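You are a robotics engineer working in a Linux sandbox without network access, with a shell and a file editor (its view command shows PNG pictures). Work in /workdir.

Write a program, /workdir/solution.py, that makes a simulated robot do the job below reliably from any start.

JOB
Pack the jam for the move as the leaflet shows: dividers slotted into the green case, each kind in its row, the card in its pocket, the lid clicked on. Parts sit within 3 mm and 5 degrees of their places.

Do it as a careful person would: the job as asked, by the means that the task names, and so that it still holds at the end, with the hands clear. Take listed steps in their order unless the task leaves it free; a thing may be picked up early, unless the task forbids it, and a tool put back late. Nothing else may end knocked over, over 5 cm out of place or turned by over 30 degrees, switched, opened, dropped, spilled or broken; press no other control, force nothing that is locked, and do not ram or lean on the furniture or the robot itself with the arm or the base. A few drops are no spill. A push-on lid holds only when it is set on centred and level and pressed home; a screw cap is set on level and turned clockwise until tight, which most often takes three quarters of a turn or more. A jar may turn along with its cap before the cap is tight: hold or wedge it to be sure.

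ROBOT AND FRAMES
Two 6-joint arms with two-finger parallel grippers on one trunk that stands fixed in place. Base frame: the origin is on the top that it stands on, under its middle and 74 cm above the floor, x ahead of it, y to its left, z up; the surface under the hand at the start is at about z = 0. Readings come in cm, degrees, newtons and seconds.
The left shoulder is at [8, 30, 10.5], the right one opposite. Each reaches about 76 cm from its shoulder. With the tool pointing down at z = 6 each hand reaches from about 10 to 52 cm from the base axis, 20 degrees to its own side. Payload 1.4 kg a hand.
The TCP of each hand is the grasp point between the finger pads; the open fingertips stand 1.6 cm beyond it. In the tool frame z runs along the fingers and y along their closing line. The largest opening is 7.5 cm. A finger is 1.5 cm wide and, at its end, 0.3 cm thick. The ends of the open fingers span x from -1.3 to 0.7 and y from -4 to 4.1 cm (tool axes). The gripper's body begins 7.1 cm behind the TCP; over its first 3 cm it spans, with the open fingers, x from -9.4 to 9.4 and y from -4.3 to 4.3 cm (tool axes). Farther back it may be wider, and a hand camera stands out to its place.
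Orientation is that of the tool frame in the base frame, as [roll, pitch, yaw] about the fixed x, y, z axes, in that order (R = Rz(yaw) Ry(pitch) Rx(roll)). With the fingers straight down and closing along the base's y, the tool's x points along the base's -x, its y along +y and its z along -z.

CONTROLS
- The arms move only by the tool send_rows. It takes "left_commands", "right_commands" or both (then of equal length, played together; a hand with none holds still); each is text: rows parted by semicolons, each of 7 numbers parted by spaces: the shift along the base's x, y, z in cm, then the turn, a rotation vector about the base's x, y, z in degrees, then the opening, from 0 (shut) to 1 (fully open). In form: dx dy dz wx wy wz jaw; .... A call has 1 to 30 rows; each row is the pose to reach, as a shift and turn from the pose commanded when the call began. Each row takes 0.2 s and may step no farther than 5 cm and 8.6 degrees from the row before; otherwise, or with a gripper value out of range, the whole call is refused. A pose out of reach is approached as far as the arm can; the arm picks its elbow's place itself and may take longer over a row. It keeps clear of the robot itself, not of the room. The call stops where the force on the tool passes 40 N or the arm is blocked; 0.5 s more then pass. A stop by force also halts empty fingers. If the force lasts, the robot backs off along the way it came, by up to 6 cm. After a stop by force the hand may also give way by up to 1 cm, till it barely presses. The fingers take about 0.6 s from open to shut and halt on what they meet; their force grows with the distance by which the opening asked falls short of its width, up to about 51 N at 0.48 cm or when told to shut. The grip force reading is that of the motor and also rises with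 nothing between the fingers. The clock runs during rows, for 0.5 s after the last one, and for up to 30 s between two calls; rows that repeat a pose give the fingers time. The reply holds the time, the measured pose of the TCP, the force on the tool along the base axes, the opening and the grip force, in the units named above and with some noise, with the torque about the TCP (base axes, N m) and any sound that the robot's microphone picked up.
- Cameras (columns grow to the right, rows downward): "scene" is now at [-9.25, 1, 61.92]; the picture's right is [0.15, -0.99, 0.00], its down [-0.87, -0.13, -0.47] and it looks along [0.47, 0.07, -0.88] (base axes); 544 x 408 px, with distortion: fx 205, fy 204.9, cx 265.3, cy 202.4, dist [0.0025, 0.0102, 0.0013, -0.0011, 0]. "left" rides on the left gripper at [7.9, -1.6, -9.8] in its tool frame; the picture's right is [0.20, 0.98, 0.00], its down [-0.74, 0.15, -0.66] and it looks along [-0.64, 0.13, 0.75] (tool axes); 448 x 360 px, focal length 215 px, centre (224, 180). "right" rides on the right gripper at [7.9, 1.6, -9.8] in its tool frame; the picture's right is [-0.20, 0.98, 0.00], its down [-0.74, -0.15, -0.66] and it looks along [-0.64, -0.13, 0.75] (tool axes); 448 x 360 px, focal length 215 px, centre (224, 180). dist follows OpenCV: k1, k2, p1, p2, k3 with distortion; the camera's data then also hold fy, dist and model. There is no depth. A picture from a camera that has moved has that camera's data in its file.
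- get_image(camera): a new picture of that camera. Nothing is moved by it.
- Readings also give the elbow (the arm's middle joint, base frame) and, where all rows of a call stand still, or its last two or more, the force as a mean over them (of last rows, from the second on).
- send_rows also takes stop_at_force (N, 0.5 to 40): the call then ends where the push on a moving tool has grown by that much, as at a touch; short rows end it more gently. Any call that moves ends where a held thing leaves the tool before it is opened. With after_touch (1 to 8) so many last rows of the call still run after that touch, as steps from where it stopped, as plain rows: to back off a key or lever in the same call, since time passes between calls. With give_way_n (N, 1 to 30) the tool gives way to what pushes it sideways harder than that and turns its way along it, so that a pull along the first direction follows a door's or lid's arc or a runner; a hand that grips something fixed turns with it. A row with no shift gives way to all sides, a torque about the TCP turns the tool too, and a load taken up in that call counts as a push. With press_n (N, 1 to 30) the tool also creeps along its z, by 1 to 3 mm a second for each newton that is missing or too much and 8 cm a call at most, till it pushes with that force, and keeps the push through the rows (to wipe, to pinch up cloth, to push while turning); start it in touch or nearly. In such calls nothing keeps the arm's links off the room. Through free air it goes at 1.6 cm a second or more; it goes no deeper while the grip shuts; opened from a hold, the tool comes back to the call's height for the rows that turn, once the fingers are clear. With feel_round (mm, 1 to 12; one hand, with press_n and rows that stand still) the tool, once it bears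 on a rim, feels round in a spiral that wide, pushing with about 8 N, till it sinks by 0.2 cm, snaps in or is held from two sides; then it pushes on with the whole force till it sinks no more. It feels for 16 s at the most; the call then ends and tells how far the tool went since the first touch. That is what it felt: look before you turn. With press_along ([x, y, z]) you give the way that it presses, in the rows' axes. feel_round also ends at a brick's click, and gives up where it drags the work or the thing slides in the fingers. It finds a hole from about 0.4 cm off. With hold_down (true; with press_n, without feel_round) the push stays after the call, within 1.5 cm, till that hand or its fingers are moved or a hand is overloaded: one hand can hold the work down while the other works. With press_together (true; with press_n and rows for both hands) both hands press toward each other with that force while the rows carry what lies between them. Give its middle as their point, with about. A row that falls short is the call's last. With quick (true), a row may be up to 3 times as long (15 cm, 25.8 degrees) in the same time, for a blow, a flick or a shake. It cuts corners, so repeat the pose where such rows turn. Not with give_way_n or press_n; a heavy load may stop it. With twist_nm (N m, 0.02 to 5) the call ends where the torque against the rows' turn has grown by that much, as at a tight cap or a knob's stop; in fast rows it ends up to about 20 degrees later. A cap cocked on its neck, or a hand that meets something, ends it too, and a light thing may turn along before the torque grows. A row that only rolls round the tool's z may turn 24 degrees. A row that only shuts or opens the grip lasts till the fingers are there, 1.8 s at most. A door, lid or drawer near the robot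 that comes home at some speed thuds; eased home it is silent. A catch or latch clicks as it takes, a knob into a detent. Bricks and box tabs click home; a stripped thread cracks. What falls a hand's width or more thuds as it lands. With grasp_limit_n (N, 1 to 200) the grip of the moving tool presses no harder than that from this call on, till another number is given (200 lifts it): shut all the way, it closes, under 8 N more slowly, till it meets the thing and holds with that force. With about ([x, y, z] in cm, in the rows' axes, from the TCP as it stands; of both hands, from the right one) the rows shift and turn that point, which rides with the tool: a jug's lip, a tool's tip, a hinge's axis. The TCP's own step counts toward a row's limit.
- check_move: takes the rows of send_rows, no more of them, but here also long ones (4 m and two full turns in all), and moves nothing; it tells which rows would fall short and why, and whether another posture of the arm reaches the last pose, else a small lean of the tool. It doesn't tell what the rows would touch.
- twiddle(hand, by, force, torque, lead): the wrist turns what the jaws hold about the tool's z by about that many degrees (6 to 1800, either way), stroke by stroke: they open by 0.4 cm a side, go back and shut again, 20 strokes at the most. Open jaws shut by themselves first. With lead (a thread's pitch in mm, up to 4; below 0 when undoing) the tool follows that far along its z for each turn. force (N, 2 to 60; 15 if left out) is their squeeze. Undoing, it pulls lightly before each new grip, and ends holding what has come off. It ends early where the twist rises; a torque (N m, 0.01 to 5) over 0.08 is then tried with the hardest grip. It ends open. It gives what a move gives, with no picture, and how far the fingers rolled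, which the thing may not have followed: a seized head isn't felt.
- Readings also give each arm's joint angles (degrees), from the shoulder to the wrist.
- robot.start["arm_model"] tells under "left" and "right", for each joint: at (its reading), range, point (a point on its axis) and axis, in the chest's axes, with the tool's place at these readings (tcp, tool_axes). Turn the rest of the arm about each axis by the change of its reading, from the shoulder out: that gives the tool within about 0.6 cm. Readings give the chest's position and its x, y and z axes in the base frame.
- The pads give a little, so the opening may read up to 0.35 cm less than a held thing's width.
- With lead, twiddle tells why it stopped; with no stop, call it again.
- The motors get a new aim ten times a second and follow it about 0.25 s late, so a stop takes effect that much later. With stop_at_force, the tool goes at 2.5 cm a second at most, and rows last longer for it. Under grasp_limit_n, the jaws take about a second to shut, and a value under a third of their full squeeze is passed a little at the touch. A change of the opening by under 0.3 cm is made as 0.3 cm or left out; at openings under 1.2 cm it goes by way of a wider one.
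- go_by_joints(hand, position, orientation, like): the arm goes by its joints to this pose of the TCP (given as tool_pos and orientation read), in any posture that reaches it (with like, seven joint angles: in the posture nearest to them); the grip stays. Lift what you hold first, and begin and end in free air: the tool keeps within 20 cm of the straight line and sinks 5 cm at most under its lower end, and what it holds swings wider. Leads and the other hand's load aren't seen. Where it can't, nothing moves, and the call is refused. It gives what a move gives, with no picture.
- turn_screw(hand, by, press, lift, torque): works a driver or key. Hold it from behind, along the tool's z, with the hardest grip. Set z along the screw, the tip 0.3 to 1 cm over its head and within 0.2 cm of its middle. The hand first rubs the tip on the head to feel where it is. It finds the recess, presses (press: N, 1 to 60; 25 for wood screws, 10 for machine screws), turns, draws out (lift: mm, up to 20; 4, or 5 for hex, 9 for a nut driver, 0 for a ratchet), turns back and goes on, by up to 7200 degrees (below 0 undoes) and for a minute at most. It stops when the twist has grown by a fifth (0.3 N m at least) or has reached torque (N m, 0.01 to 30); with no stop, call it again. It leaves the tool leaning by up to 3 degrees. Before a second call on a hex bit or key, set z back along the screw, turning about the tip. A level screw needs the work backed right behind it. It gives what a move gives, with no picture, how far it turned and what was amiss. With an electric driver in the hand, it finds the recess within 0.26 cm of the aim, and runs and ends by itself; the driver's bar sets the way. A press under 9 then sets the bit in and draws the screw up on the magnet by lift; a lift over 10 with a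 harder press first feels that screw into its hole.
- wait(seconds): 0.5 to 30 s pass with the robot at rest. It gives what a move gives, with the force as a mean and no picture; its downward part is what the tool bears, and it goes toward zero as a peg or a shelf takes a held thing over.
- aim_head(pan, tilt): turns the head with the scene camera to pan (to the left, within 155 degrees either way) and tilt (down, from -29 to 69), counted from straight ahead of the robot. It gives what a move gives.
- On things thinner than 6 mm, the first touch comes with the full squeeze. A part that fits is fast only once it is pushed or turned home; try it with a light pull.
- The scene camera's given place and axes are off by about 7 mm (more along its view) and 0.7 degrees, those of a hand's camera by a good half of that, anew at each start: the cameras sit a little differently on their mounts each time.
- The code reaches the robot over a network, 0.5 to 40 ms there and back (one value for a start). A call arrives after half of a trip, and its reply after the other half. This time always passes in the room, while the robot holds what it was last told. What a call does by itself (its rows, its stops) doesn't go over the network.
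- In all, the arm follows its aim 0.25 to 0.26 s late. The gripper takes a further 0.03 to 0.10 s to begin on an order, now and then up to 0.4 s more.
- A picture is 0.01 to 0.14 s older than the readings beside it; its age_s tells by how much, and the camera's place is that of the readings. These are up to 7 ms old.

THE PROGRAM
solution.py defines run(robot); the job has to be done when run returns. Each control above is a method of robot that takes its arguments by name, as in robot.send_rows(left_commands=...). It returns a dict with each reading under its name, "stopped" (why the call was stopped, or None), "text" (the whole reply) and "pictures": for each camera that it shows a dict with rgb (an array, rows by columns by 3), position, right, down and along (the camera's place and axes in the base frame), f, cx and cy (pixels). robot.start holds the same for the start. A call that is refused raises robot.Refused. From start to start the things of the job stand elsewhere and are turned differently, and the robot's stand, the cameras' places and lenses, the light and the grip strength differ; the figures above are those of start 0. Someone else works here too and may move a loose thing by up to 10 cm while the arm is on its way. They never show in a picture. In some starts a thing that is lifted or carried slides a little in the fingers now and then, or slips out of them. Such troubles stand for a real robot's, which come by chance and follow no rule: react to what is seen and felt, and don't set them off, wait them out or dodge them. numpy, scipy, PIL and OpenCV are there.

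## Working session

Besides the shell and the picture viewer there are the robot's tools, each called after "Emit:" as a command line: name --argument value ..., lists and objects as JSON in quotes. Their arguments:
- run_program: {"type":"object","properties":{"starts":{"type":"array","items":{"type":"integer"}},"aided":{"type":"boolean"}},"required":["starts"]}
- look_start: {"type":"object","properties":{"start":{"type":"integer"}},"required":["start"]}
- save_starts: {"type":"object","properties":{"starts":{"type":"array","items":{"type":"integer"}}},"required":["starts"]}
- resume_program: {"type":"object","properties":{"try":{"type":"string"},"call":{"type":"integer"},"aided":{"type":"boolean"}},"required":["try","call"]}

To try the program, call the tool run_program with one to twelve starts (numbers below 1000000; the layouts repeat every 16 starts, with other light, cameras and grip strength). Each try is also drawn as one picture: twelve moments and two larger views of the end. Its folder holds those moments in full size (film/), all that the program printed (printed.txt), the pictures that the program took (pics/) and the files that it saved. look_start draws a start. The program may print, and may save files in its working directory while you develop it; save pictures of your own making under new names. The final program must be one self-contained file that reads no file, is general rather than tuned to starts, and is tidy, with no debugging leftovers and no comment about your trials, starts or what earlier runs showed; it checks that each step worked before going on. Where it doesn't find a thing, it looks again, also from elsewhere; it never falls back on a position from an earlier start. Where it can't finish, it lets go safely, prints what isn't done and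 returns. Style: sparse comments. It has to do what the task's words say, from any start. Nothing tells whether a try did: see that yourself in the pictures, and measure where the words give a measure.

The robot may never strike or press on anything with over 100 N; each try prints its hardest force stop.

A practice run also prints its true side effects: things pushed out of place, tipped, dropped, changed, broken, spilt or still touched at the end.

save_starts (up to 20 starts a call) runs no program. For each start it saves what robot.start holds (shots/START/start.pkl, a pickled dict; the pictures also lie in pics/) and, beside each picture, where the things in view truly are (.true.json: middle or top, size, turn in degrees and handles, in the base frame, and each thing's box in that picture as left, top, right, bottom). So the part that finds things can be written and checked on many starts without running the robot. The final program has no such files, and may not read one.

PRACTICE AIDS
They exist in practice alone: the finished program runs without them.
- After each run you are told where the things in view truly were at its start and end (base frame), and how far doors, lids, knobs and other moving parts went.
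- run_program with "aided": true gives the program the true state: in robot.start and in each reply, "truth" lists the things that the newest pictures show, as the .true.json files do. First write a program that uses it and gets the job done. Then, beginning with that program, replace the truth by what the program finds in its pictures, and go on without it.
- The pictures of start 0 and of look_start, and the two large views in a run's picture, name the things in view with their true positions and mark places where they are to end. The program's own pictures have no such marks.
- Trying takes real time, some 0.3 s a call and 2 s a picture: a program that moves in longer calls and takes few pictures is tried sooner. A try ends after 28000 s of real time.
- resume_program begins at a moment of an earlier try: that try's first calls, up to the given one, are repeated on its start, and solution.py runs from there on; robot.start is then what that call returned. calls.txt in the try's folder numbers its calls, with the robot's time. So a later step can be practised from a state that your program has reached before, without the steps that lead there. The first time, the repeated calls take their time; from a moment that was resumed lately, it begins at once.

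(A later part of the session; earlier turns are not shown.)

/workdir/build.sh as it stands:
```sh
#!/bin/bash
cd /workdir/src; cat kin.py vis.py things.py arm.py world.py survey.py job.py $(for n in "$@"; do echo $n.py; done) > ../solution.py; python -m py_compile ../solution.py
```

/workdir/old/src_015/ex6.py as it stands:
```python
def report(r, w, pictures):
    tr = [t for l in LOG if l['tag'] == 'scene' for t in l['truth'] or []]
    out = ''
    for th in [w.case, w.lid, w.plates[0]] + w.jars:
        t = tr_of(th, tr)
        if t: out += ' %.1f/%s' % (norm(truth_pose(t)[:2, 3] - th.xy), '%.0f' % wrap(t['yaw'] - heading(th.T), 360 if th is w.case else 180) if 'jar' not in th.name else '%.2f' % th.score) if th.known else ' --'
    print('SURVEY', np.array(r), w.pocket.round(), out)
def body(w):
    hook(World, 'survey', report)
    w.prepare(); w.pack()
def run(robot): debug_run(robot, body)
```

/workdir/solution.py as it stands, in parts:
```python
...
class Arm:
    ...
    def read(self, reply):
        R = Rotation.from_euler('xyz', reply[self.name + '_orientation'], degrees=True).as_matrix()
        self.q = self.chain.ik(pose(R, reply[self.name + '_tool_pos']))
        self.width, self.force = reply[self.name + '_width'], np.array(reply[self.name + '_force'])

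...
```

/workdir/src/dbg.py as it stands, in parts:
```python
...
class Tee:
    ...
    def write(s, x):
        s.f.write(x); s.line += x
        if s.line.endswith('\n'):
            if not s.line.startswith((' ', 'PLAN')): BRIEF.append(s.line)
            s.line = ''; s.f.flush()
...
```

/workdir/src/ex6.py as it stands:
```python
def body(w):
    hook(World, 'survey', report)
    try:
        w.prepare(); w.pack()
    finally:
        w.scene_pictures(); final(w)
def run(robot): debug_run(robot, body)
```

Emit:
run_program --starts '[0,2,4,7,8,9,10,11,12,13,14,15]' --aided true

```text
start 0: the program ran to its end; ended at 0 s after 0 calls; force stops 0; side effects: none; picture: runs/016_start0/film.png
truly, at the start (base frame, cm): jam case middle [27.1, 15.1, 2.6], turned -90.0 degrees; white divider middle [36.7, -4.5, 3.0], turned 155.0 degrees; blue divider middle [34.2, -9.9, 3.0], turned 155.0 degrees; white divider middle [35.4, -7.2, 3.0], turned 155.0 degrees; blue divider middle [32.9, -12.7, 3.0], turned 155.0 degrees; fragile card middle [31.6, -15.4, 4.2], turned 155.0 degrees; cherry jam jar middle [24.1, 32.4, 3.4], turned -98.0 degrees; cherry jam jar middle [43.3, 37.4, 3.4], turned 53.0 degrees; peach jam jar middle [34.2, 34.0, 3.4], turned -115.0 degrees; peach jam jar middle [14.2, 47.1, 3.4], turned -55.0 degrees; peach jam jar middle [34.7, 46.8, 3.4], turned -75.0 degrees; fig jam jar middle [0.3, 18.0, 3.4], turned -115.0 degrees; fig jam jar middle [25.7, 54.9, 3.4], turned 25.0 degrees; fig jam jar middle [10.9, 9.5, 3.4], turned -38.0 degrees; clear lid middle [27.7, -33.6, 2.8], turned -169.0 degrees; slotted block middle [34.2, -9.9, 1.1], turned -115.0 degrees
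truly, at the end (base frame, cm): jam case middle [27.1, 15.1, 2.6], turned -90.0 degrees; white divider middle [36.7, -4.5, 3.0], turned 155.0 degrees; blue divider middle [34.2, -9.9, 3.0], turned 155.0 degrees; white divider middle [35.4, -7.2, 3.0], turned 155.0 degrees; blue divider middle [32.9, -12.7, 3.0], turned 155.0 degrees; fragile card middle [31.6, -15.4, 4.2], turned 155.0 degrees; cherry jam jar middle [24.1, 32.4, 3.4], turned -98.0 degrees; cherry jam jar middle [43.3, 37.4, 3.4], turned 53.0 degrees; peach jam jar middle [34.2, 34.0, 3.4], turned -115.0 degrees; peach jam jar middle [14.2, 47.1, 3.4], turned -55.0 degrees; peach jam jar middle [34.7, 46.8, 3.4], turned -75.0 degrees; fig jam jar middle [0.3, 18.0, 3.4], turned -115.0 degrees; fig jam jar middle [25.7, 54.9, 3.4], turned 25.0 degrees; fig jam jar middle [10.9, 9.5, 3.4], turned -38.0 degrees; clear lid middle [27.7, -33.6, 2.8], turned -169.0 degrees; slotted block middle [34.2, -9.9, 1.1], turned -115.0 degrees
Traceback (most recent call last):
  File "solution.py", line 1619, in debug_run
    try: body(w)
         ~~~~^^^
  File "solution.py", line 1636, in body
    hook(World, 'survey', report)
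                          ^^^^^^
NameError: name 'report' is not defined. Did you mean: 'repr'?


END t=0/0

start 2: the program ran to its end; ended at 0 s after 0 calls; force stops 0; side effects: none; picture: runs/016_start2/film.png
truly, at the start (base frame, cm): jam case middle [37.5, -16.7, 2.6], turned 13.0 degrees; white divider middle [34.5, -33.7, 3.0], turned -166.0 degrees; blue divider middle [36.0, -39.5, 3.0], turned -166.0 degrees; white divider middle [35.3, -36.6, 3.0], turned -166.0 degrees; blue divider middle [36.8, -42.4, 3.0], turned -166.0 degrees; fragile card middle [37.5, -45.3, 4.2], turned -166.0 degrees; cherry jam jar middle [21.6, 24.3, 3.4], turned 51.0 degrees; cherry jam jar middle [18.8, -10.5, 3.4], turned -86.0 degrees; cherry jam jar middle [35.5, 7.9, 3.4], turned -13.0 degrees; peach jam jar middle [8.7, 5.9, 3.4], turned 17.0 degrees; peach jam jar middle [59.4, 9.5, 3.4], turned -24.0 degrees; peach jam jar middle [18.1, 0.9, 3.4], turned -10.0 degrees; fig jam jar middle [37.1, -0.2, 3.4], turned -88.0 degrees; fig jam jar middle [30.7, 31.1, 3.4], turned 121.0 degrees; fig jam jar middle [38.9, 17.2, 3.4], turned 42.0 degrees; clear lid middle [33.6, -62.6, 2.8], turned 9.0 degrees
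truly, at the end (base frame, cm): jam case middle [37.5, -16.7, 2.6], turned 13.0 degrees; white divider middle [34.5, -33.7, 3.0], turned -166.0 degrees; blue divider middle [36.0, -39.5, 3.0], turned -166.0 degrees; white divider middle [35.3, -36.6, 3.0], turned -166.0 degrees; blue divider middle [36.8, -42.4, 3.0], turned -166.0 degrees; fragile card middle [37.5, -45.3, 4.2], turned -166.0 degrees; cherry jam jar middle [21.6, 24.3, 3.4], turned 51.0 degrees; cherry jam jar middle [18.8, -10.5, 3.4], turned -86.0 degrees; cherry jam jar middle [35.5, 7.9, 3.4], turned -13.0 degrees; peach jam jar middle [8.7, 5.9, 3.4], turned 17.0 degrees; peach jam jar middle [59.4, 9.5, 3.4], turned -24.0 degrees; peach jam jar middle [18.1, 0.9, 3.4], turned -10.0 degrees; fig jam jar middle [37.1, -0.2, 3.4], turned -88.0 degrees; fig jam jar middle [30.7, 31.1, 3.4], turned 121.0 degrees; fig jam jar middle [38.9, 17.2, 3.4], turned 42.0 degrees; clear lid middle [33.6, -62.6, 2.8], turned 9.0 degrees
Traceback (most recent call last):
  File "solution.py", line 1619, in debug_run
    try: body(w)
         ~~~~^^^
  File "solution.py", line 1636, in body
    hook(World, 'survey', report)
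                          ^^^^^^
NameError: name 'report' is not defined. Did you mean: 'repr'?


END t=0/0

start 4: the program ran to its end; ended at 0 s after 0 calls; force stops 0; side effects: none; picture: runs/016_start4/film.png
truly, at the start (base frame, cm): jam case middle [36.6, -21.4, 2.6], turned -82.0 degrees; white divider middle [27.6, -35.6, 3.0], turned -178.0 degrees; blue divider middle [27.8, -41.6, 3.0], turned -178.0 degrees; white divider middle [27.7, -38.6, 3.0], turned -178.0 degrees; blue divider middle [27.9, -44.6, 3.0], turned -178.0 degrees; cherry jam jar middle [16.0, 2.6, 3.4], turned 96.0 degrees; cherry jam jar middle [24.9, -2.3, 3.4], turned -9.0 degrees; cherry jam jar middle [46.3, -5.6, 3.4], turned -121.0 degrees; peach jam jar middle [9.3, 11.7, 3.4], turned 85.0 degrees; peach jam jar middle [18.5, -17.7, 3.4], turned 131.0 degrees; peach jam jar middle [35.2, -4.4, 3.4], turned 62.0 degrees; fig jam jar middle [41.2, 10.9, 3.4], turned -87.0 degrees; fig jam jar middle [54.5, 15.2, 3.4], turned -18.0 degrees; fig jam jar middle [28.1, 5.3, 3.4], turned 110.0 degrees; clear lid middle [31.8, -65.1, 2.8], turned -72.0 degrees; slotted block middle [27.8, -41.6, 1.1], turned -88.0 degrees
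truly, at the end (base frame, cm): jam case middle [36.6, -21.4, 2.6], turned -82.0 degrees; white divider middle [27.6, -35.6, 3.0], turned -178.0 degrees; blue divider middle [27.8, -41.6, 3.0], turned -178.0 degrees; white divider middle [27.7, -38.6, 3.0], turned -178.0 degrees; blue divider middle [27.9, -44.6, 3.0], turned -178.0 degrees; cherry jam jar middle [16.0, 2.6, 3.4], turned 96.0 degrees; cherry jam jar middle [24.9, -2.3, 3.4], turned -9.0 degrees; cherry jam jar middle [46.3, -5.6, 3.4], turned -121.0 degrees; peach jam jar middle [9.3, 11.7, 3.4], turned 85.0 degrees; peach jam jar middle [18.5, -17.7, 3.4], turned 131.0 degrees; peach jam jar middle [35.2, -4.4, 3.4], turned 62.0 degrees; fig jam jar middle [41.2, 10.9, 3.4], turned -87.0 degrees; fig jam jar middle [54.5, 15.2, 3.4], turned -18.0 degrees; fig jam jar middle [28.1, 5.3, 3.4], turned 110.0 degrees; clear lid middle [31.8, -65.1, 2.8], turned -72.0 degrees; slotted block middle [27.8, -41.6, 1.1], turned -88.0 degrees
Traceback (most recent call last):
  File "solution.py", line 1619, in debug_run
    try: body(w)
         ~~~~^^^
  File "solution.py", line 1636, in body
    hook(World, 'survey', report)
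                          ^^^^^^
NameError: name 'report' is not defined. Did you mean: 'repr'?


END t=0/0

start 7: the program ran to its end; ended at 0 s after 0 calls; force stops 0; side effects: none; picture: runs/016_start7/film.png
truly, at the start (base frame, cm): jam case middle [31.5, -19.3, 2.6], turned -88.0 degrees; white divider middle [33.2, -32.8, 3.0], turned -175.0 degrees; blue divider middle [33.7, -38.7, 3.0], turned -175.0 degrees; white divider middle [33.4, -35.7, 3.0], turned -175.0 degrees; blue divider middle [33.9, -41.7, 3.0], turned -175.0 degrees; fragile card middle [34.2, -44.7, 4.2], turned -175.0 degrees; cherry jam jar middle [39.0, 10.3, 3.4], turned 112.0 degrees; cherry jam jar middle [12.0, -8.1, 3.4], turned 155.0 degrees; cherry jam jar middle [62.6, 11.9, 3.4], turned 97.0 degrees; peach jam jar middle [30.0, 15.2, 3.4], turned 51.0 degrees; peach jam jar middle [14.9, 11.1, 3.4], turned 98.0 degrees; peach jam jar middle [52.2, 20.7, 3.4], turned -149.0 degrees; fig jam jar middle [23.4, 4.2, 3.4], turned -37.0 degrees; fig jam jar middle [43.2, -0.1, 3.4], turned -113.0 degrees; fig jam jar middle [39.5, 22.6, 3.4], turned -47.0 degrees; clear lid middle [15.6, -56.3, 2.8], turned -5.0 degrees
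truly, at the end (base frame, cm): jam case middle [31.5, -19.3, 2.6], turned -88.0 degrees; white divider middle [33.2, -32.8, 3.0], turned -175.0 degrees; blue divider middle [33.7, -38.7, 3.0], turned -175.0 degrees; white divider middle [33.4, -35.7, 3.0], turned -175.0 degrees; blue divider middle [33.9, -41.7, 3.0], turned -175.0 degrees; fragile card middle [34.2, -44.7, 4.2], turned -175.0 degrees; cherry jam jar middle [39.0, 10.3, 3.4], turned 112.0 degrees; cherry jam jar middle [12.0, -8.1, 3.4], turned 155.0 degrees; cherry jam jar middle [62.6, 11.9, 3.4], turned 97.0 degrees; peach jam jar middle [30.0, 15.2, 3.4], turned 51.0 degrees; peach jam jar middle [14.9, 11.1, 3.4], turned 98.0 degrees; peach jam jar middle [52.2, 20.7, 3.4], turned -149.0 degrees; fig jam jar middle [23.4, 4.2, 3.4], turned -37.0 degrees; fig jam jar middle [43.2, -0.1, 3.4], turned -113.0 degrees; fig jam jar middle [39.5, 22.6, 3.4], turned -47.0 degrees; clear lid middle [15.6, -56.3, 2.8], turned -5.0 degrees
Traceback (most recent call last):
  File "solution.py", line 1619, in debug_run
    try: body(w)
         ~~~~^^^
  File "solution.py", line 1636, in body
    hook(World, 'survey', report)
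                          ^^^^^^
NameError: name 'report' is not defined. Did you mean: 'repr'?


END t=0/0

start 8: the program ran to its end; ended at 0 s after 0 calls; force stops 0; side effects: none; picture: runs/016_start8/film.png
truly, at the start (base frame, cm): jam case middle [33.5, -8.2, 2.6], turned -91.0 degrees; white divider middle [30.6, -22.4, 3.0], turned 175.0 degrees; blue divider middle [30.1, -28.3, 3.0], turned 175.0 degrees; white divider middle [30.3, -25.4, 3.0], turned 175.0 degrees; blue divider middle [29.8, -31.3, 3.0], turned 175.0 degrees; fragile card middle [29.6, -34.3, 4.2], turned 175.0 degrees; cherry jam jar middle [35.5, 17.4, 3.4], turned 116.0 degrees; cherry jam jar middle [56.5, 13.6, 3.4], turned 75.0 degrees; cherry jam jar middle [44.8, 25.9, 3.4], turned 110.0 degrees; peach jam jar middle [49.8, 36.1, 3.4], turned -23.0 degrees; peach jam jar middle [27.9, 17.5, 3.4], turned 5.0 degrees; peach jam jar middle [32.9, 29.8, 3.4], turned 142.0 degrees; fig jam jar middle [18.8, 21.1, 3.4], turned 33.0 degrees; fig jam jar middle [15.8, -1.0, 3.4], turned -81.0 degrees; fig jam jar middle [20.4, 11.3, 3.4], turned 154.0 degrees; clear lid middle [36.7, -52.7, 2.8], turned -138.0 degrees
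truly, at the end (base frame, cm): jam case middle [33.5, -8.2, 2.6], turned -91.0 degrees; white divider middle [30.6, -22.4, 3.0], turned 175.0 degrees; blue divider middle [30.1, -28.3, 3.0], turned 175.0 degrees; white divider middle [30.3, -25.4, 3.0], turned 175.0 degrees; blue divider middle [29.8, -31.3, 3.0], turned 175.0 degrees; fragile card middle [29.6, -34.3, 4.2], turned 175.0 degrees; cherry jam jar middle [35.5, 17.4, 3.4], turned 116.0 degrees; cherry jam jar middle [56.5, 13.6, 3.4], turned 75.0 degrees; cherry jam jar middle [44.8, 25.9, 3.4], turned 110.0 degrees; peach jam jar middle [49.8, 36.1, 3.4], turned -23.0 degrees; peach jam jar middle [27.9, 17.5, 3.4], turned 5.0 degrees; peach jam jar middle [32.9, 29.8, 3.4], turned 142.0 degrees; fig jam jar middle [18.8, 21.1, 3.4], turned 33.0 degrees; fig jam jar middle [15.8, -1.0, 3.4], turned -81.0 degrees; fig jam jar middle [20.4, 11.3, 3.4], turned 154.0 degrees; clear lid middle [36.7, -52.7, 2.8], turned -138.0 degrees
Traceback (most recent call last):
  File "solution.py", line 1619, in debug_run
    try: body(w)
         ~~~~^^^
  File "solution.py", line 1636, in body
    hook(World, 'survey', report)
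                          ^^^^^^
NameError: name 'report' is not defined. Did you mean: 'repr'?


END t=0/0

start 9: the program ran to its end; ended at 0 s after 0 calls; force stops 0; side effects: none; picture: runs/016_start9/film.png
truly, at the start (base frame, cm): jam case middle [36.2, 22.2, 2.6], turned -179.0 degrees; white divider middle [32.3, 6.7, 3.0], turned 179.0 degrees; blue divider middle [32.2, 0.7, 3.0], turned 179.0 degrees; white divider middle [32.3, 3.7, 3.0], turned 179.0 degrees; blue divider middle [32.2, -2.3, 3.0], turned 179.0 degrees; fragile card middle [32.1, -5.3, 4.2], turned 179.0 degrees; cherry jam jar middle [6.7, 51.1, 3.4], turned -83.0 degrees; cherry jam jar middle [21.9, 49.2, 3.4], turned -166.0 degrees; cherry jam jar middle [29.2, 38.7, 3.4], turned 117.0 degrees; peach jam jar middle [19.8, 61.2, 3.4], turned 120.0 degrees; peach jam jar middle [21.6, 24.6, 3.4], turned -96.0 degrees; peach jam jar middle [52.2, 51.1, 3.4], turned 56.0 degrees; fig jam jar middle [41.7, 39.2, 3.4], turned -94.0 degrees; fig jam jar middle [34.6, 47.5, 3.4], turned 158.0 degrees; fig jam jar middle [33.0, 57.9, 3.4], turned -118.0 degrees; clear lid middle [44.7, -22.8, 2.8], turned -47.0 degrees
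truly, at the end (base frame, cm): jam case middle [36.2, 22.2, 2.6], turned -179.0 degrees; white divider middle [32.3, 6.7, 3.0], turned 179.0 degrees; blue divider middle [32.2, 0.7, 3.0], turned 179.0 degrees; white divider middle [32.3, 3.7, 3.0], turned 179.0 degrees; blue divider middle [32.2, -2.3, 3.0], turned 179.0 degrees; fragile card middle [32.1, -5.3, 4.2], turned 179.0 degrees; cherry jam jar middle [6.7, 51.1, 3.4], turned -83.0 degrees; cherry jam jar middle [21.9, 49.2, 3.4], turned -166.0 degrees; cherry jam jar middle [29.2, 38.7, 3.4], turned 117.0 degrees; peach jam jar middle [19.8, 61.2, 3.4], turned 120.0 degrees; peach jam jar middle [21.6, 24.6, 3.4], turned -96.0 degrees; peach jam jar middle [52.2, 51.1, 3.4], turned 56.0 degrees; fig jam jar middle [41.7, 39.2, 3.4], turned -94.0 degrees; fig jam jar middle [34.6, 47.5, 3.4], turned 158.0 degrees; fig jam jar middle [33.0, 57.9, 3.4], turned -118.0 degrees; clear lid middle [44.7, -22.8, 2.8], turned -47.0 degrees
Traceback (most recent call last):
  File "solution.py", line 1619, in debug_run
    try: body(w)
         ~~~~^^^
  File "solution.py", line 1636, in body
    hook(World, 'survey', report)
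                          ^^^^^^
NameError: name 'report' is not defined. Did you mean: 'repr'?


END t=0/0

start 10: the program ran to its end; ended at 0 s after 0 calls; force stops 0; side effects: none; picture: runs/016_start10/film.png
truly, at the start (base frame, cm): jam case middle [32.9, 1.8, 2.6], turned 103.0 degrees; white divider middle [33.0, -13.0, 3.0], turned -180.0 degrees; blue divider middle [33.0, -19.0, 3.0], turned 180.0 degrees; white divider middle [33.0, -16.0, 3.0], turned -180.0 degrees; blue divider middle [33.0, -22.0, 3.0], turned 180.0 degrees; fragile card middle [33.0, -25.0, 4.2], turned -180.0 degrees; cherry jam jar middle [32.0, 39.7, 3.4], turned -57.0 degrees; cherry jam jar middle [32.0, 18.7, 3.4], turned 175.0 degrees; cherry jam jar middle [42.7, 27.7, 3.4], turned 70.0 degrees; peach jam jar middle [23.0, 34.8, 3.4], turned 106.0 degrees; peach jam jar middle [43.2, 40.8, 3.4], turned -105.0 degrees; fig jam jar middle [13.8, 18.7, 3.4], turned 156.0 degrees; fig jam jar middle [33.0, 28.5, 3.4], turned -121.0 degrees; fig jam jar middle [24.9, 20.4, 3.4], turned -6.0 degrees; clear lid middle [44.3, -43.1, 2.8], turned -144.0 degrees; slotted block middle [33.0, -19.0, 1.1], turned -90.0 degrees
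truly, at the end (base frame, cm): jam case middle [32.9, 1.8, 2.6], turned 103.0 degrees; white divider middle [33.0, -13.0, 3.0], turned -180.0 degrees; blue divider middle [33.0, -19.0, 3.0], turned 180.0 degrees; white divider middle [33.0, -16.0, 3.0], turned -180.0 degrees; blue divider middle [33.0, -22.0, 3.0], turned 180.0 degrees; fragile card middle [33.0, -25.0, 4.2], turned -180.0 degrees; cherry jam jar middle [32.0, 39.7, 3.4], turned -57.0 degrees; cherry jam jar middle [32.0, 18.7, 3.4], turned 175.0 degrees; cherry jam jar middle [42.7, 27.7, 3.4], turned 70.0 degrees; peach jam jar middle [23.0, 34.8, 3.4], turned 106.0 degrees; peach jam jar middle [43.2, 40.8, 3.4], turned -105.0 degrees; fig jam jar middle [13.8, 18.7, 3.4], turned 156.0 degrees; fig jam jar middle [33.0, 28.5, 3.4], turned -121.0 degrees; fig jam jar middle [24.9, 20.4, 3.4], turned -6.0 degrees; clear lid middle [44.3, -43.1, 2.8], turned -144.0 degrees; slotted block middle [33.0, -19.0, 1.1], turned -90.0 degrees
Traceback (most recent call last):
  File "solution.py", line 1619, in debug_run
    try: body(w)
         ~~~~^^^
  File "solution.py", line 1636, in body
    hook(World, 'survey', report)
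                          ^^^^^^
NameError: name 'report' is not defined. Did you mean: 'repr'?


END t=0/0

start 11: the program ran to its end; ended at 0 s after 0 calls; force stops 0; side effects: none; picture: runs/016_start11/film.png
truly, at the start (base frame, cm): jam case middle [33.3, -6.6, 2.6], turned -89.0 degrees; white divider middle [23.4, -24.2, 3.0], turned -151.0 degrees; blue divider middle [26.3, -29.4, 3.0], turned -151.0 degrees; white divider middle [24.8, -26.8, 3.0], turned -151.0 degrees; blue divider middle [27.7, -32.0, 3.0], turned -151.0 degrees; fragile card middle [29.2, -34.6, 4.2], turned -151.0 degrees; cherry jam jar middle [36.4, 12.1, 3.4], turned -40.0 degrees; cherry jam jar middle [14.9, 24.0, 3.4], turned -59.0 degrees; cherry jam jar middle [20.2, 11.1, 3.4], turned -88.0 degrees; peach jam jar middle [60.4, 21.9, 3.4], turned 152.0 degrees; peach jam jar middle [42.1, 37.3, 3.4], turned -63.0 degrees; peach jam jar middle [13.1, 14.8, 3.4], turned 89.0 degrees; fig jam jar middle [46.5, 18.2, 3.4], turned 43.0 degrees; fig jam jar middle [15.6, -12.4, 3.4], turned -104.0 degrees; fig jam jar middle [10.1, -3.3, 3.4], turned 77.0 degrees; clear lid middle [41.5, -52.1, 2.8], turned -19.0 degrees
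truly, at the end (base frame, cm): jam case middle [33.3, -6.6, 2.6], turned -89.0 degrees; white divider middle [23.4, -24.2, 3.0], turned -151.0 degrees; blue divider middle [26.3, -29.4, 3.0], turned -151.0 degrees; white divider middle [24.8, -26.8, 3.0], turned -151.0 degrees; blue divider middle [27.7, -32.0, 3.0], turned -151.0 degrees; fragile card middle [29.2, -34.6, 4.2], turned -151.0 degrees; cherry jam jar middle [36.4, 12.1, 3.4], turned -40.0 degrees; cherry jam jar middle [14.9, 24.0, 3.4], turned -59.0 degrees; cherry jam jar middle [20.2, 11.1, 3.4], turned -88.0 degrees; peach jam jar middle [60.4, 21.9, 3.4], turned 152.0 degrees; peach jam jar middle [42.1, 37.3, 3.4], turned -63.0 degrees; peach jam jar middle [13.1, 14.8, 3.4], turned 89.0 degrees; fig jam jar middle [46.5, 18.2, 3.4], turned 43.0 degrees; fig jam jar middle [15.6, -12.4, 3.4], turned -104.0 degrees; fig jam jar middle [10.1, -3.3, 3.4], turned 77.0 degrees; clear lid middle [41.5, -52.1, 2.8], turned -19.0 degrees
Traceback (most recent call last):
  File "solution.py", line 1619, in debug_run
    try: body(w)
         ~~~~^^^
  File "solution.py", line 1636, in body
    hook(World, 'survey', report)
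                          ^^^^^^
NameError: name 'report' is not defined. Did you mean: 'repr'?


END t=0/0

start 12: the program ran to its end; ended at 0 s after 0 calls; force stops 0; side effects: none; picture: runs/016_start12/film.png
truly, at the start (base frame, cm): jam case middle [30.8, -1.0, 2.6], turned -1.0 degrees; white divider middle [23.4, -15.0, 3.0], turned 175.0 degrees; blue divider middle [22.9, -20.9, 3.0], turned 175.0 degrees; white divider middle [23.2, -17.9, 3.0], turned 175.0 degrees; blue divider middle [22.6, -23.9, 3.0], turned 175.0 degrees; fragile card middle [22.3, -26.9, 4.2], turned 175.0 degrees; cherry jam jar middle [29.4, 21.0, 3.4], turned 129.0 degrees; cherry jam jar middle [18.3, 18.6, 3.4], turned -166.0 degrees; cherry jam jar middle [34.5, 29.4, 3.4], turned -64.0 degrees; peach jam jar middle [43.7, 29.7, 3.4], turned -126.0 degrees; peach jam jar middle [19.9, 26.3, 3.4], turned 78.0 degrees; peach jam jar middle [33.5, 38.4, 3.4], turned -8.0 degrees; fig jam jar middle [24.5, 48.6, 3.4], turned 90.0 degrees; fig jam jar middle [37.3, 48.9, 3.4], turned -77.0 degrees; clear lid middle [42.5, -41.5, 2.8], turned -13.0 degrees; slotted block middle [22.9, -20.9, 1.1], turned -95.0 degrees
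truly, at the end (base frame, cm): jam case middle [30.8, -1.0, 2.6], turned -1.0 degrees; white divider middle [23.4, -15.0, 3.0], turned 175.0 degrees; blue divider middle [22.9, -20.9, 3.0], turned 175.0 degrees; white divider middle [23.2, -17.9, 3.0], turned 175.0 degrees; blue divider middle [22.6, -23.9, 3.0], turned 175.0 degrees; fragile card middle [22.3, -26.9, 4.2], turned 175.0 degrees; cherry jam jar middle [29.4, 21.0, 3.4], turned 129.0 degrees; cherry jam jar middle [18.3, 18.6, 3.4], turned -166.0 degrees; cherry jam jar middle [34.5, 29.4, 3.4], turned -64.0 degrees; peach jam jar middle [43.7, 29.7, 3.4], turned -126.0 degrees; peach jam jar middle [19.9, 26.3, 3.4], turned 78.0 degrees; peach jam jar middle [33.5, 38.4, 3.4], turned -8.0 degrees; fig jam jar middle [24.5, 48.6, 3.4], turned 90.0 degrees; fig jam jar middle [37.3, 48.9, 3.4], turned -77.0 degrees; clear lid middle [42.5, -41.5, 2.8], turned -13.0 degrees; slotted block middle [22.9, -20.9, 1.1], turned -95.0 degrees
Traceback (most recent call last):
  File "solution.py", line 1619, in debug_run
    try: body(w)
         ~~~~^^^
  File "solution.py", line 1636, in body
    hook(World, 'survey', report)
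                          ^^^^^^
NameError: name 'report' is not defined. Did you mean: 'repr'?


END t=0/0

start 13: the program ran to its end; ended at 0 s after 0 calls; force stops 0; side effects: none; picture: runs/016_start13/film.png
truly, at the start (base frame, cm): jam case middle [23.0, 1.8, 2.6], turned -179.0 degrees; white divider middle [36.1, -18.1, 3.0], turned -180.0 degrees; blue divider middle [36.1, -24.1, 3.0], turned -180.0 degrees; white divider middle [36.1, -21.1, 3.0], turned -180.0 degrees; blue divider middle [36.1, -27.1, 3.0], turned -180.0 degrees; fragile card middle [36.1, -30.1, 4.2], turned -180.0 degrees; cherry jam jar middle [20.5, 45.5, 3.4], turned -51.0 degrees; cherry jam jar middle [47.3, 11.1, 3.4], turned 60.0 degrees; cherry jam jar middle [40.0, 2.7, 3.4], turned -90.0 degrees; peach jam jar middle [23.5, 35.9, 3.4], turned -107.0 degrees; peach jam jar middle [36.4, 26.4, 3.4], turned -161.0 degrees; peach jam jar middle [35.9, 16.8, 3.4], turned 93.0 degrees; fig jam jar middle [46.9, 32.8, 3.4], turned 133.0 degrees; fig jam jar middle [35.1, 35.5, 3.4], turned -20.0 degrees; fig jam jar middle [20.2, 23.5, 3.4], turned 130.0 degrees; clear lid middle [43.9, -47.1, 2.8], turned -86.0 degrees
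truly, at the end (base frame, cm): jam case middle [23.0, 1.8, 2.6], turned -179.0 degrees; white divider middle [36.1, -18.1, 3.0], turned -180.0 degrees; blue divider middle [36.1, -24.1, 3.0], turned -180.0 degrees; white divider middle [36.1, -21.1, 3.0], turned -180.0 degrees; blue divider middle [36.1, -27.1, 3.0], turned -180.0 degrees; fragile card middle [36.1, -30.1, 4.2], turned -180.0 degrees; cherry jam jar middle [20.5, 45.5, 3.4], turned -51.0 degrees; cherry jam jar middle [47.3, 11.1, 3.4], turned 60.0 degrees; cherry jam jar middle [40.0, 2.7, 3.4], turned -90.0 degrees; peach jam jar middle [23.5, 35.9, 3.4], turned -107.0 degrees; peach jam jar middle [36.4, 26.4, 3.4], turned -161.0 degrees; peach jam jar middle [35.9, 16.8, 3.4], turned 93.0 degrees; fig jam jar middle [46.9, 32.8, 3.4], turned 133.0 degrees; fig jam jar middle [35.1, 35.5, 3.4], turned -20.0 degrees; fig jam jar middle [20.2, 23.5, 3.4], turned 130.0 degrees; clear lid middle [43.9, -47.1, 2.8], turned -86.0 degrees
Traceback (most recent call last):
  File "solution.py", line 1619, in debug_run
    try: body(w)
         ~~~~^^^
  File "solution.py", line 1636, in body
    hook(World, 'survey', report)
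                          ^^^^^^
NameError: name 'report' is not defined. Did you mean: 'repr'?


END t=0/0

start 14: the program ran to its end; ended at 0 s after 0 calls; force stops 0; side effects: none; picture: runs/016_start14/film.png
truly, at the start (base frame, cm): jam case middle [33.4, 7.0, 2.6], turned -90.0 degrees; white divider middle [34.3, -7.7, 3.0], turned -162.0 degrees; blue divider middle [36.1, -13.4, 3.0], turned -162.0 degrees; white divider middle [35.2, -10.6, 3.0], turned -162.0 degrees; blue divider middle [37.0, -16.3, 3.0], turned -162.0 degrees; fragile card middle [37.9, -19.1, 4.2], turned -162.0 degrees; cherry jam jar middle [9.6, 16.9, 3.4], turned 102.0 degrees; cherry jam jar middle [22.0, 26.7, 3.4], turned -81.0 degrees; cherry jam jar middle [46.9, 32.0, 3.4], turned 24.0 degrees; peach jam jar middle [19.3, 54.4, 3.4], turned -94.0 degrees; peach jam jar middle [38.1, 23.9, 3.4], turned -127.0 degrees; peach jam jar middle [38.4, 43.2, 3.4], turned 165.0 degrees; fig jam jar middle [46.5, 21.5, 3.4], turned 158.0 degrees; fig jam jar middle [21.0, 35.7, 3.4], turned -29.0 degrees; clear lid middle [28.2, -35.2, 2.8], turned -96.0 degrees; slotted block middle [36.1, -13.4, 1.1], turned -72.0 degrees
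truly, at the end (base frame, cm): jam case middle [33.4, 7.0, 2.6], turned -90.0 degrees; white divider middle [34.3, -7.7, 3.0], turned -162.0 degrees; blue divider middle [36.1, -13.4, 3.0], turned -162.0 degrees; white divider middle [35.2, -10.6, 3.0], turned -162.0 degrees; blue divider middle [37.0, -16.3, 3.0], turned -162.0 degrees; fragile card middle [37.9, -19.1, 4.2], turned -162.0 degrees; cherry jam jar middle [9.6, 16.9, 3.4], turned 102.0 degrees; cherry jam jar middle [22.0, 26.7, 3.4], turned -81.0 degrees; cherry jam jar middle [46.9, 32.0, 3.4], turned 24.0 degrees; peach jam jar middle [19.3, 54.4, 3.4], turned -94.0 degrees; peach jam jar middle [38.1, 23.9, 3.4], turned -127.0 degrees; peach jam jar middle [38.4, 43.2, 3.4], turned 165.0 degrees; fig jam jar middle [46.5, 21.5, 3.4], turned 158.0 degrees; fig jam jar middle [21.0, 35.7, 3.4], turned -29.0 degrees; clear lid middle [28.2, -35.2, 2.8], turned -96.0 degrees; slotted block middle [36.1, -13.4, 1.1], turned -72.0 degrees
Traceback (most recent call last):
  File "solution.py", line 1619, in debug_run
    try: body(w)
         ~~~~^^^
  File "solution.py", line 1636, in body
    hook(World, 'survey', report)
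                          ^^^^^^
NameError: name 'report' is not defined. Did you mean: 'repr'?


END t=0/0

start 15: the program ran to its end; ended at 0 s after 0 calls; force stops 0; side effects: none; picture: runs/016_start15/film.png
truly, at the start (base frame, cm): jam case middle [36.0, 2.5, 2.6], turned -105.0 degrees; white divider middle [37.6, -13.8, 3.0], turned 173.0 degrees; blue divider middle [36.9, -19.8, 3.0], turned 173.0 degrees; white divider middle [37.3, -16.8, 3.0], turned 173.0 degrees; blue divider middle [36.5, -22.7, 3.0], turned 173.0 degrees; fragile card middle [36.2, -25.7, 4.2], turned 173.0 degrees; cherry jam jar middle [17.5, 2.9, 3.4], turned 113.0 degrees; cherry jam jar middle [37.2, 39.7, 3.4], turned -3.0 degrees; peach jam jar middle [42.6, 19.8, 3.4], turned 165.0 degrees; peach jam jar middle [42.1, 28.3, 3.4], turned 162.0 degrees; peach jam jar middle [38.9, 48.5, 3.4], turned 147.0 degrees; fig jam jar middle [14.4, 17.0, 3.4], turned 89.0 degrees; fig jam jar middle [20.3, 31.6, 3.4], turned 20.0 degrees; fig jam jar middle [29.0, 23.9, 3.4], turned -33.0 degrees; clear lid middle [43.0, -42.2, 2.8], turned -66.0 degrees; slotted block middle [36.9, -19.8, 1.1], turned -97.0 degrees
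truly, at the end (base frame, cm): jam case middle [36.0, 2.5, 2.6], turned -105.0 degrees; white divider middle [37.6, -13.8, 3.0], turned 173.0 degrees; blue divider middle [36.9, -19.8, 3.0], turned 173.0 degrees; white divider middle [37.3, -16.8, 3.0], turned 173.0 degrees; blue divider middle [36.5, -22.7, 3.0], turned 173.0 degrees; fragile card middle [36.2, -25.7, 4.2], turned 173.0 degrees; cherry jam jar middle [17.5, 2.9, 3.4], turned 113.0 degrees; cherry jam jar middle [37.2, 39.7, 3.4], turned -3.0 degrees; peach jam jar middle [42.6, 19.8, 3.4], turned 165.0 degrees; peach jam jar middle [42.1, 28.3, 3.4], turned 162.0 degrees; peach jam jar middle [38.9, 48.5, 3.4], turned 147.0 degrees; fig jam jar middle [14.4, 17.0, 3.4], turned 89.0 degrees; fig jam jar middle [20.3, 31.6, 3.4], turned 20.0 degrees; fig jam jar middle [29.0, 23.9, 3.4], turned -33.0 degrees; clear lid middle [43.0, -42.2, 2.8], turned -66.0 degrees; slotted block middle [36.9, -19.8, 1.1], turned -97.0 degrees
Traceback (most recent call last):
  File "solution.py", line 1619, in debug_run
    try: body(w)
         ~~~~^^^
  File "solution.py", line 1636, in body
    hook(World, 'survey', report)
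                          ^^^^^^
NameError: name 'report' is not defined. Did you mean: 'repr'?


END t=0/0
```

```bash
cd /workdir && rm -rf runs/016_* && cat > lint.py <<'E'
import ast, builtins, symtable, sys, re
s=open('/workdir/solution.py').read(); top=symtable.symtable(s,'s','exec')
defined={x.get_name() for x in top.get_symbols() if x.is_assigned() or x.is_imported() or x.is_namespace()}|set(dir(builtins))
def walk(t):
    for x in t.get_symbols():
        if x.is_global() and x.is_referenced() and x.get_name() not in defined: print('UNDEFINED',x.get_name(),'in',t.get_name())
    for c in t.get_children(): walk(c)
walk(top)
tree=ast.parse(s)
have={n.name for n in ast.walk(tree) if isinstance(n,ast.FunctionDef)}|{n.attr for n in ast.walk(tree) if isinstance(n,ast.Attribute) and isinstance(n.ctx,ast.Store)}|{n.id for n in ast.walk(tree) if isinstance(n,ast.Name) and isinstance(n.ctx,ast.Store)}
for n in ast.walk(tree):
    if isinstance(n,ast.Attribute) and isinstance(n.value,ast.Name) and n.value.id in('self','arm','thing','site','grips','w','pic','fit','jar','other') and n.attr not in have: print('ATTR?',n.value.id,n.attr,n.lineno)
for i,l in enumerate(s.split('\n')):
    if 'import sys, pickle' in l: break
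    if len(l)>120: print('LONG',i+1,l[:60])
E
echo 'python ../lint.py' >> build.sh
grep -n "def report" -A8 old/src_015/*.py | head -12; python - <<'E'
s=open('/workdir/old/src_015/ex6.py').read()
print(s[:50])
open('/workdir/src/dbg.py','a').write(s[:s.index('def body')])
E
./build.sh dbg ex6
```

```text
old/src_015/ex6.py:1:def report(r, w, pictures):
old/src_015/ex6.py-2-    tr = [t for l in LOG if l['tag'] == 'scene' for t in l['truth'] or []]
old/src_015/ex6.py-3-    out = ''
old/src_015/ex6.py-4-    for th in [w.case, w.lid, w.plates[0]] + w.jars:
old/src_015/ex6.py-5-        t = tr_of(th, tr)
old/src_015/ex6.py-6-        if t: out += ' %.1f/%s' % (norm(truth_pose(t)[:2, 3] - th.xy), '%.0f' % wrap(t['yaw'] - heading(th.T), 360 if th is w.case else 180) if 'jar' not in th.name else '%.2f' % th.score) if th.known else ' --'
old/src_015/ex6.py-7-    print('SURVEY', np.array(r), w.pocket.round(), out)
old/src_015/ex6.py-8-def body(w):
old/src_015/ex6.py-9-    hook(World, 'survey', report)
def report(r, w, pictures):
    tr = [t for l in L
ATTR? w sum 266
LONG 1014         pocket = np.array([(x, y, z) for x in np.linspace(-3
LONG 1512                 site.thing = next((t for t in things if t.ca
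```

Emit:
run_program --starts '[2,9]' --aided true

```text
start 2: the program ran to its end; ended at 526 s after 421 calls; force stops 0; side effects: none; picture: runs/017_start2/film.png
truly, at the start (base frame, cm): jam case middle [37.5, -16.7, 2.6], turned 13.0 degrees; white divider middle [34.5, -33.7, 3.0], turned -166.0 degrees; blue divider middle [36.0, -39.5, 3.0], turned -166.0 degrees; white divider middle [35.3, -36.6, 3.0], turned -166.0 degrees; blue divider middle [36.8, -42.4, 3.0], turned -166.0 degrees; fragile card middle [37.5, -45.3, 4.2], turned -166.0 degrees; cherry jam jar middle [21.6, 24.3, 3.4], turned 51.0 degrees; cherry jam jar middle [18.8, -10.5, 3.4], turned -86.0 degrees; cherry jam jar middle [35.5, 7.9, 3.4], turned -13.0 degrees; peach jam jar middle [8.7, 5.9, 3.4], turned 17.0 degrees; peach jam jar middle [59.4, 9.5, 3.4], turned -24.0 degrees; peach jam jar middle [18.1, 0.9, 3.4], turned -10.0 degrees; fig jam jar middle [37.1, -0.2, 3.4], turned -88.0 degrees; fig jam jar middle [30.7, 31.1, 3.4], turned 121.0 degrees; fig jam jar middle [38.9, 17.2, 3.4], turned 42.0 degrees; clear lid middle [33.6, -62.6, 2.8], turned 9.0 degrees
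truly, at the end (base frame, cm): jam case middle [37.5, -16.7, 2.6], turned 13.0 degrees; white divider middle [36.7, -13.2, 2.6], turned -167.0 degrees; blue divider middle [40.2, -15.4, 2.6], turned -77.0 degrees; white divider middle [38.1, -19.0, 2.6], turned -167.0 degrees; blue divider middle [34.5, -16.8, 2.6], turned -77.0 degrees; fragile card middle [39.7, -26.1, 3.8], turned -166.0 degrees; cherry jam jar middle [41.7, -9.0, 3.8], turned 5.0 degrees; cherry jam jar middle [30.2, -11.8, 3.8], turned -102.0 degrees; cherry jam jar middle [35.8, -10.5, 3.8], turned -45.0 degrees; peach jam jar middle [31.6, -17.5, 3.8], turned 1.0 degrees; peach jam jar middle [59.4, 9.5, 3.4], turned -24.0 degrees; peach jam jar middle [18.1, 0.9, 3.4], turned -10.0 degrees; fig jam jar middle [37.1, -0.2, 3.4], turned -88.0 degrees; fig jam jar middle [30.7, 31.1, 3.4], turned 121.0 degrees; fig jam jar middle [38.9, 17.2, 3.4], turned 42.0 degrees; clear lid middle [33.6, -62.6, 2.8], turned 9.0 degrees
/1.00 0.3/1.00 0.5/1.00
SURVEY [0.   0.71] [  7.  -8. -73. -71.]  0.7/-1 0.6/-1 0.7/-1 0.7/1.00 0.7/1.00 0.8/1.00 0.6/0.99 0.7/0.91 -- 0.5/1.00 0.3/1.00 0.5/1.00
TROUBLE the peach jar is not where it was
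SURVEY [0.   0.71] [  7.  -8. -73. -71.]  0.7/-1 0.6/-1 0.7/-1 0.7/1.00 0.7/1.00 0.8/1.00 1.4/0.99 0.7/0.91 -- 0.5/1.00 0.5/1.00 0.7/1.00
SURVEY [0.   0.71] [  7.  -8. -73. -71.]  0.7/-1 0.6/-1 0.7/-1 0.7/1.00 0.7/1.00 0.8/1.00 1.4/1.00 0.7/0.91 -- 0.5/1.00 0.5/1.00 0.7/1.00
TROUBLE the peach jar is not where it was
FINAL  w4 b7 w7 b2 f5 cj10 cj14 cj27 pj6 pj2013 pj2110 fj2163 fj5344 fj3812 c4684
Traceback (most recent call last):
  File "solution.py", line 1619, in debug_run
    try: body(w)
         ~~~~^^^
  File "solution.py", line 1645, in body
    w.prepare(); w.pack()
                 ~~~~~~^^
  File "solution.py", line 1518, in pack
    self.bring([t for t in loose if t.carrier is self.case] or loose,
    ~~~~~~~~~~^^^^^^^^^^^^^^^^^^^^^^^^^^^^^^^^^^^^^^^^^^^^^^^^^^^^^^^
  File "solution.py", line 1573, in g
    r = f(*a, **k)
  File "solution.py", line 1463, in bring
    self.approach(arm, thing, turn, grip)
    ~~~~~~~~~~~~~^^^^^^^^^^^^^^^^^^^^^^^^
  File "solution.py", line 1313, in approach
    pic = self.follow_up(arm, base, 2.4)
  File "solution.py", line 1262, in follow_up
    raise Lost(thing)
<run_path>.Lost: the peach jar is not where it was


END t=526/690

start 9: the program ran to its end; ended at 753 s after 609 calls; force stops 0; side effects: none; picture: runs/017_start9/film.png
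truly, at the start (base frame, cm): jam case middle [36.2, 22.2, 2.6], turned -179.0 degrees; white divider middle [32.3, 6.7, 3.0], turned 179.0 degrees; blue divider middle [32.2, 0.7, 3.0], turned 179.0 degrees; white divider middle [32.3, 3.7, 3.0], turned 179.0 degrees; blue divider middle [32.2, -2.3, 3.0], turned 179.0 degrees; fragile card middle [32.1, -5.3, 4.2], turned 179.0 degrees; cherry jam jar middle [6.7, 51.1, 3.4], turned -83.0 degrees; cherry jam jar middle [21.9, 49.2, 3.4], turned -166.0 degrees; cherry jam jar middle [29.2, 38.7, 3.4], turned 117.0 degrees; peach jam jar middle [19.8, 61.2, 3.4], turned 120.0 degrees; peach jam jar middle [21.6, 24.6, 3.4], turned -96.0 degrees; peach jam jar middle [52.2, 51.1, 3.4], turned 56.0 degrees; fig jam jar middle [41.7, 39.2, 3.4], turned -94.0 degrees; fig jam jar middle [34.6, 47.5, 3.4], turned 158.0 degrees; fig jam jar middle [33.0, 57.9, 3.4], turned -118.0 degrees; clear lid middle [44.7, -22.8, 2.8], turned -47.0 degrees
truly, at the end (base frame, cm): jam case middle [36.3, 22.1, 2.6], turned -179.0 degrees; white divider middle [36.3, 18.6, 2.6], turned -179.0 degrees; blue divider middle [33.4, 21.5, 2.6], turned 91.0 degrees; white divider middle [36.2, 24.5, 2.6], turned -179.0 degrees; blue divider middle [39.2, 21.6, 2.6], turned 91.0 degrees; fragile card middle [36.0, 31.8, 3.8], turned -179.0 degrees; cherry jam jar middle [42.3, 15.7, 3.8], turned 172.0 degrees; cherry jam jar middle [30.6, 15.7, 3.8], turned 91.0 degrees; cherry jam jar middle [36.4, 15.8, 3.8], turned 59.0 degrees; peach jam jar middle [30.4, 21.5, 3.8], turned -168.0 degrees; peach jam jar middle [42.2, 21.8, 3.8], turned -1.0 degrees; fig jam jar middle [41.7, 39.2, 3.4], turned -94.0 degrees; fig jam jar middle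 [34.6, 47.5, 3.4], turned 158.0 degrees; fig jam jar middle [33.0, 57.9, 3.4], turned -118.0 degrees; clear lid middle [44.7, -22.8, 2.8], turned -47.0 degrees; jam leaflet middle [60.8, 21.5, 13.3], turned -90.0 degrees
. -59. -76.  -8.]  0.6/-1 0.8/-1 0.7/-1 0.7/1.00 0.4/0.96 0.6/0.96 0.8/1.00 0.6/0.99 -- 0.6/1.00 0.8/1.00 0.6/1.00
SURVEY [0.   0.77] [ 12. -59. -76.  -8.]  0.6/-1 0.8/-1 0.7/-1 0.7/1.00 0.4/0.96 0.6/0.96 0.8/1.00 0.6/0.99 -- 0.6/1.00 0.8/1.00 0.6/1.00
TROUBLE the peach jar is not found
SURVEY [0.   0.77] [ 12. -59. -76.  -8.]  0.6/-1 0.8/-1 0.7/-1 0.7/1.00 0.4/0.96 0.6/0.96 0.8/1.00 0.6/0.99 -- 0.8/1.00 0.6/1.00 0.6/1.00
SURVEY [0.   0.77] [ 12. -59. -76.  -8.]  0.6/-1 0.8/-1 0.7/-1 0.7/1.00 0.4/0.96 0.6/0.96 0.8/1.00 0.6/0.99 -- 0.8/1.00 0.6/1.00 0.6/1.00
TROUBLE the peach jar is not found
t recent call last):
  File "solution.py", line 1645, in body
    w.prepare(); w.pack()
                 ~~~~~~^^
  File "solution.py", line 1517, in pack
    raise Trouble('the %s is not found' % things[0].name)
<run_path>.Trouble: the peach jar is not found

During handling of the above exception, another exception occurred:

Traceback (most recent call last):
  File "solution.py", line 1619, in debug_run
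    try: body(w)
         ~~~~^^^
  File "solution.py", line 1647, in body
    w.scene_pictures(); final(w)
                        ~~~~~^^^
  File "solution.py", line 1632, in final
    else: want = {'w': [0, np.sign(p[1]) * 2.95, 2.6], 'b': [np.sign(p[0]) * 2.95, 0, 2.6], 'f': [0, -10.3, 3.8], 'c': [0, 0, 7.2]}[t['name'][0]]
                 ~~~~~~~~~~~~~~~~~~~~~~~~~~~~~~~~~~~~~~~~~~~~~~~~~~~~~~~~~~~~~~~~~~~~~~~~~~~~~~~~~~~~~~~~~~~~~~~~~~~~~~~~~~~~~~~~~~^^^^^^^^^^^^^^
KeyError: 'j'


END t=753/1106
```

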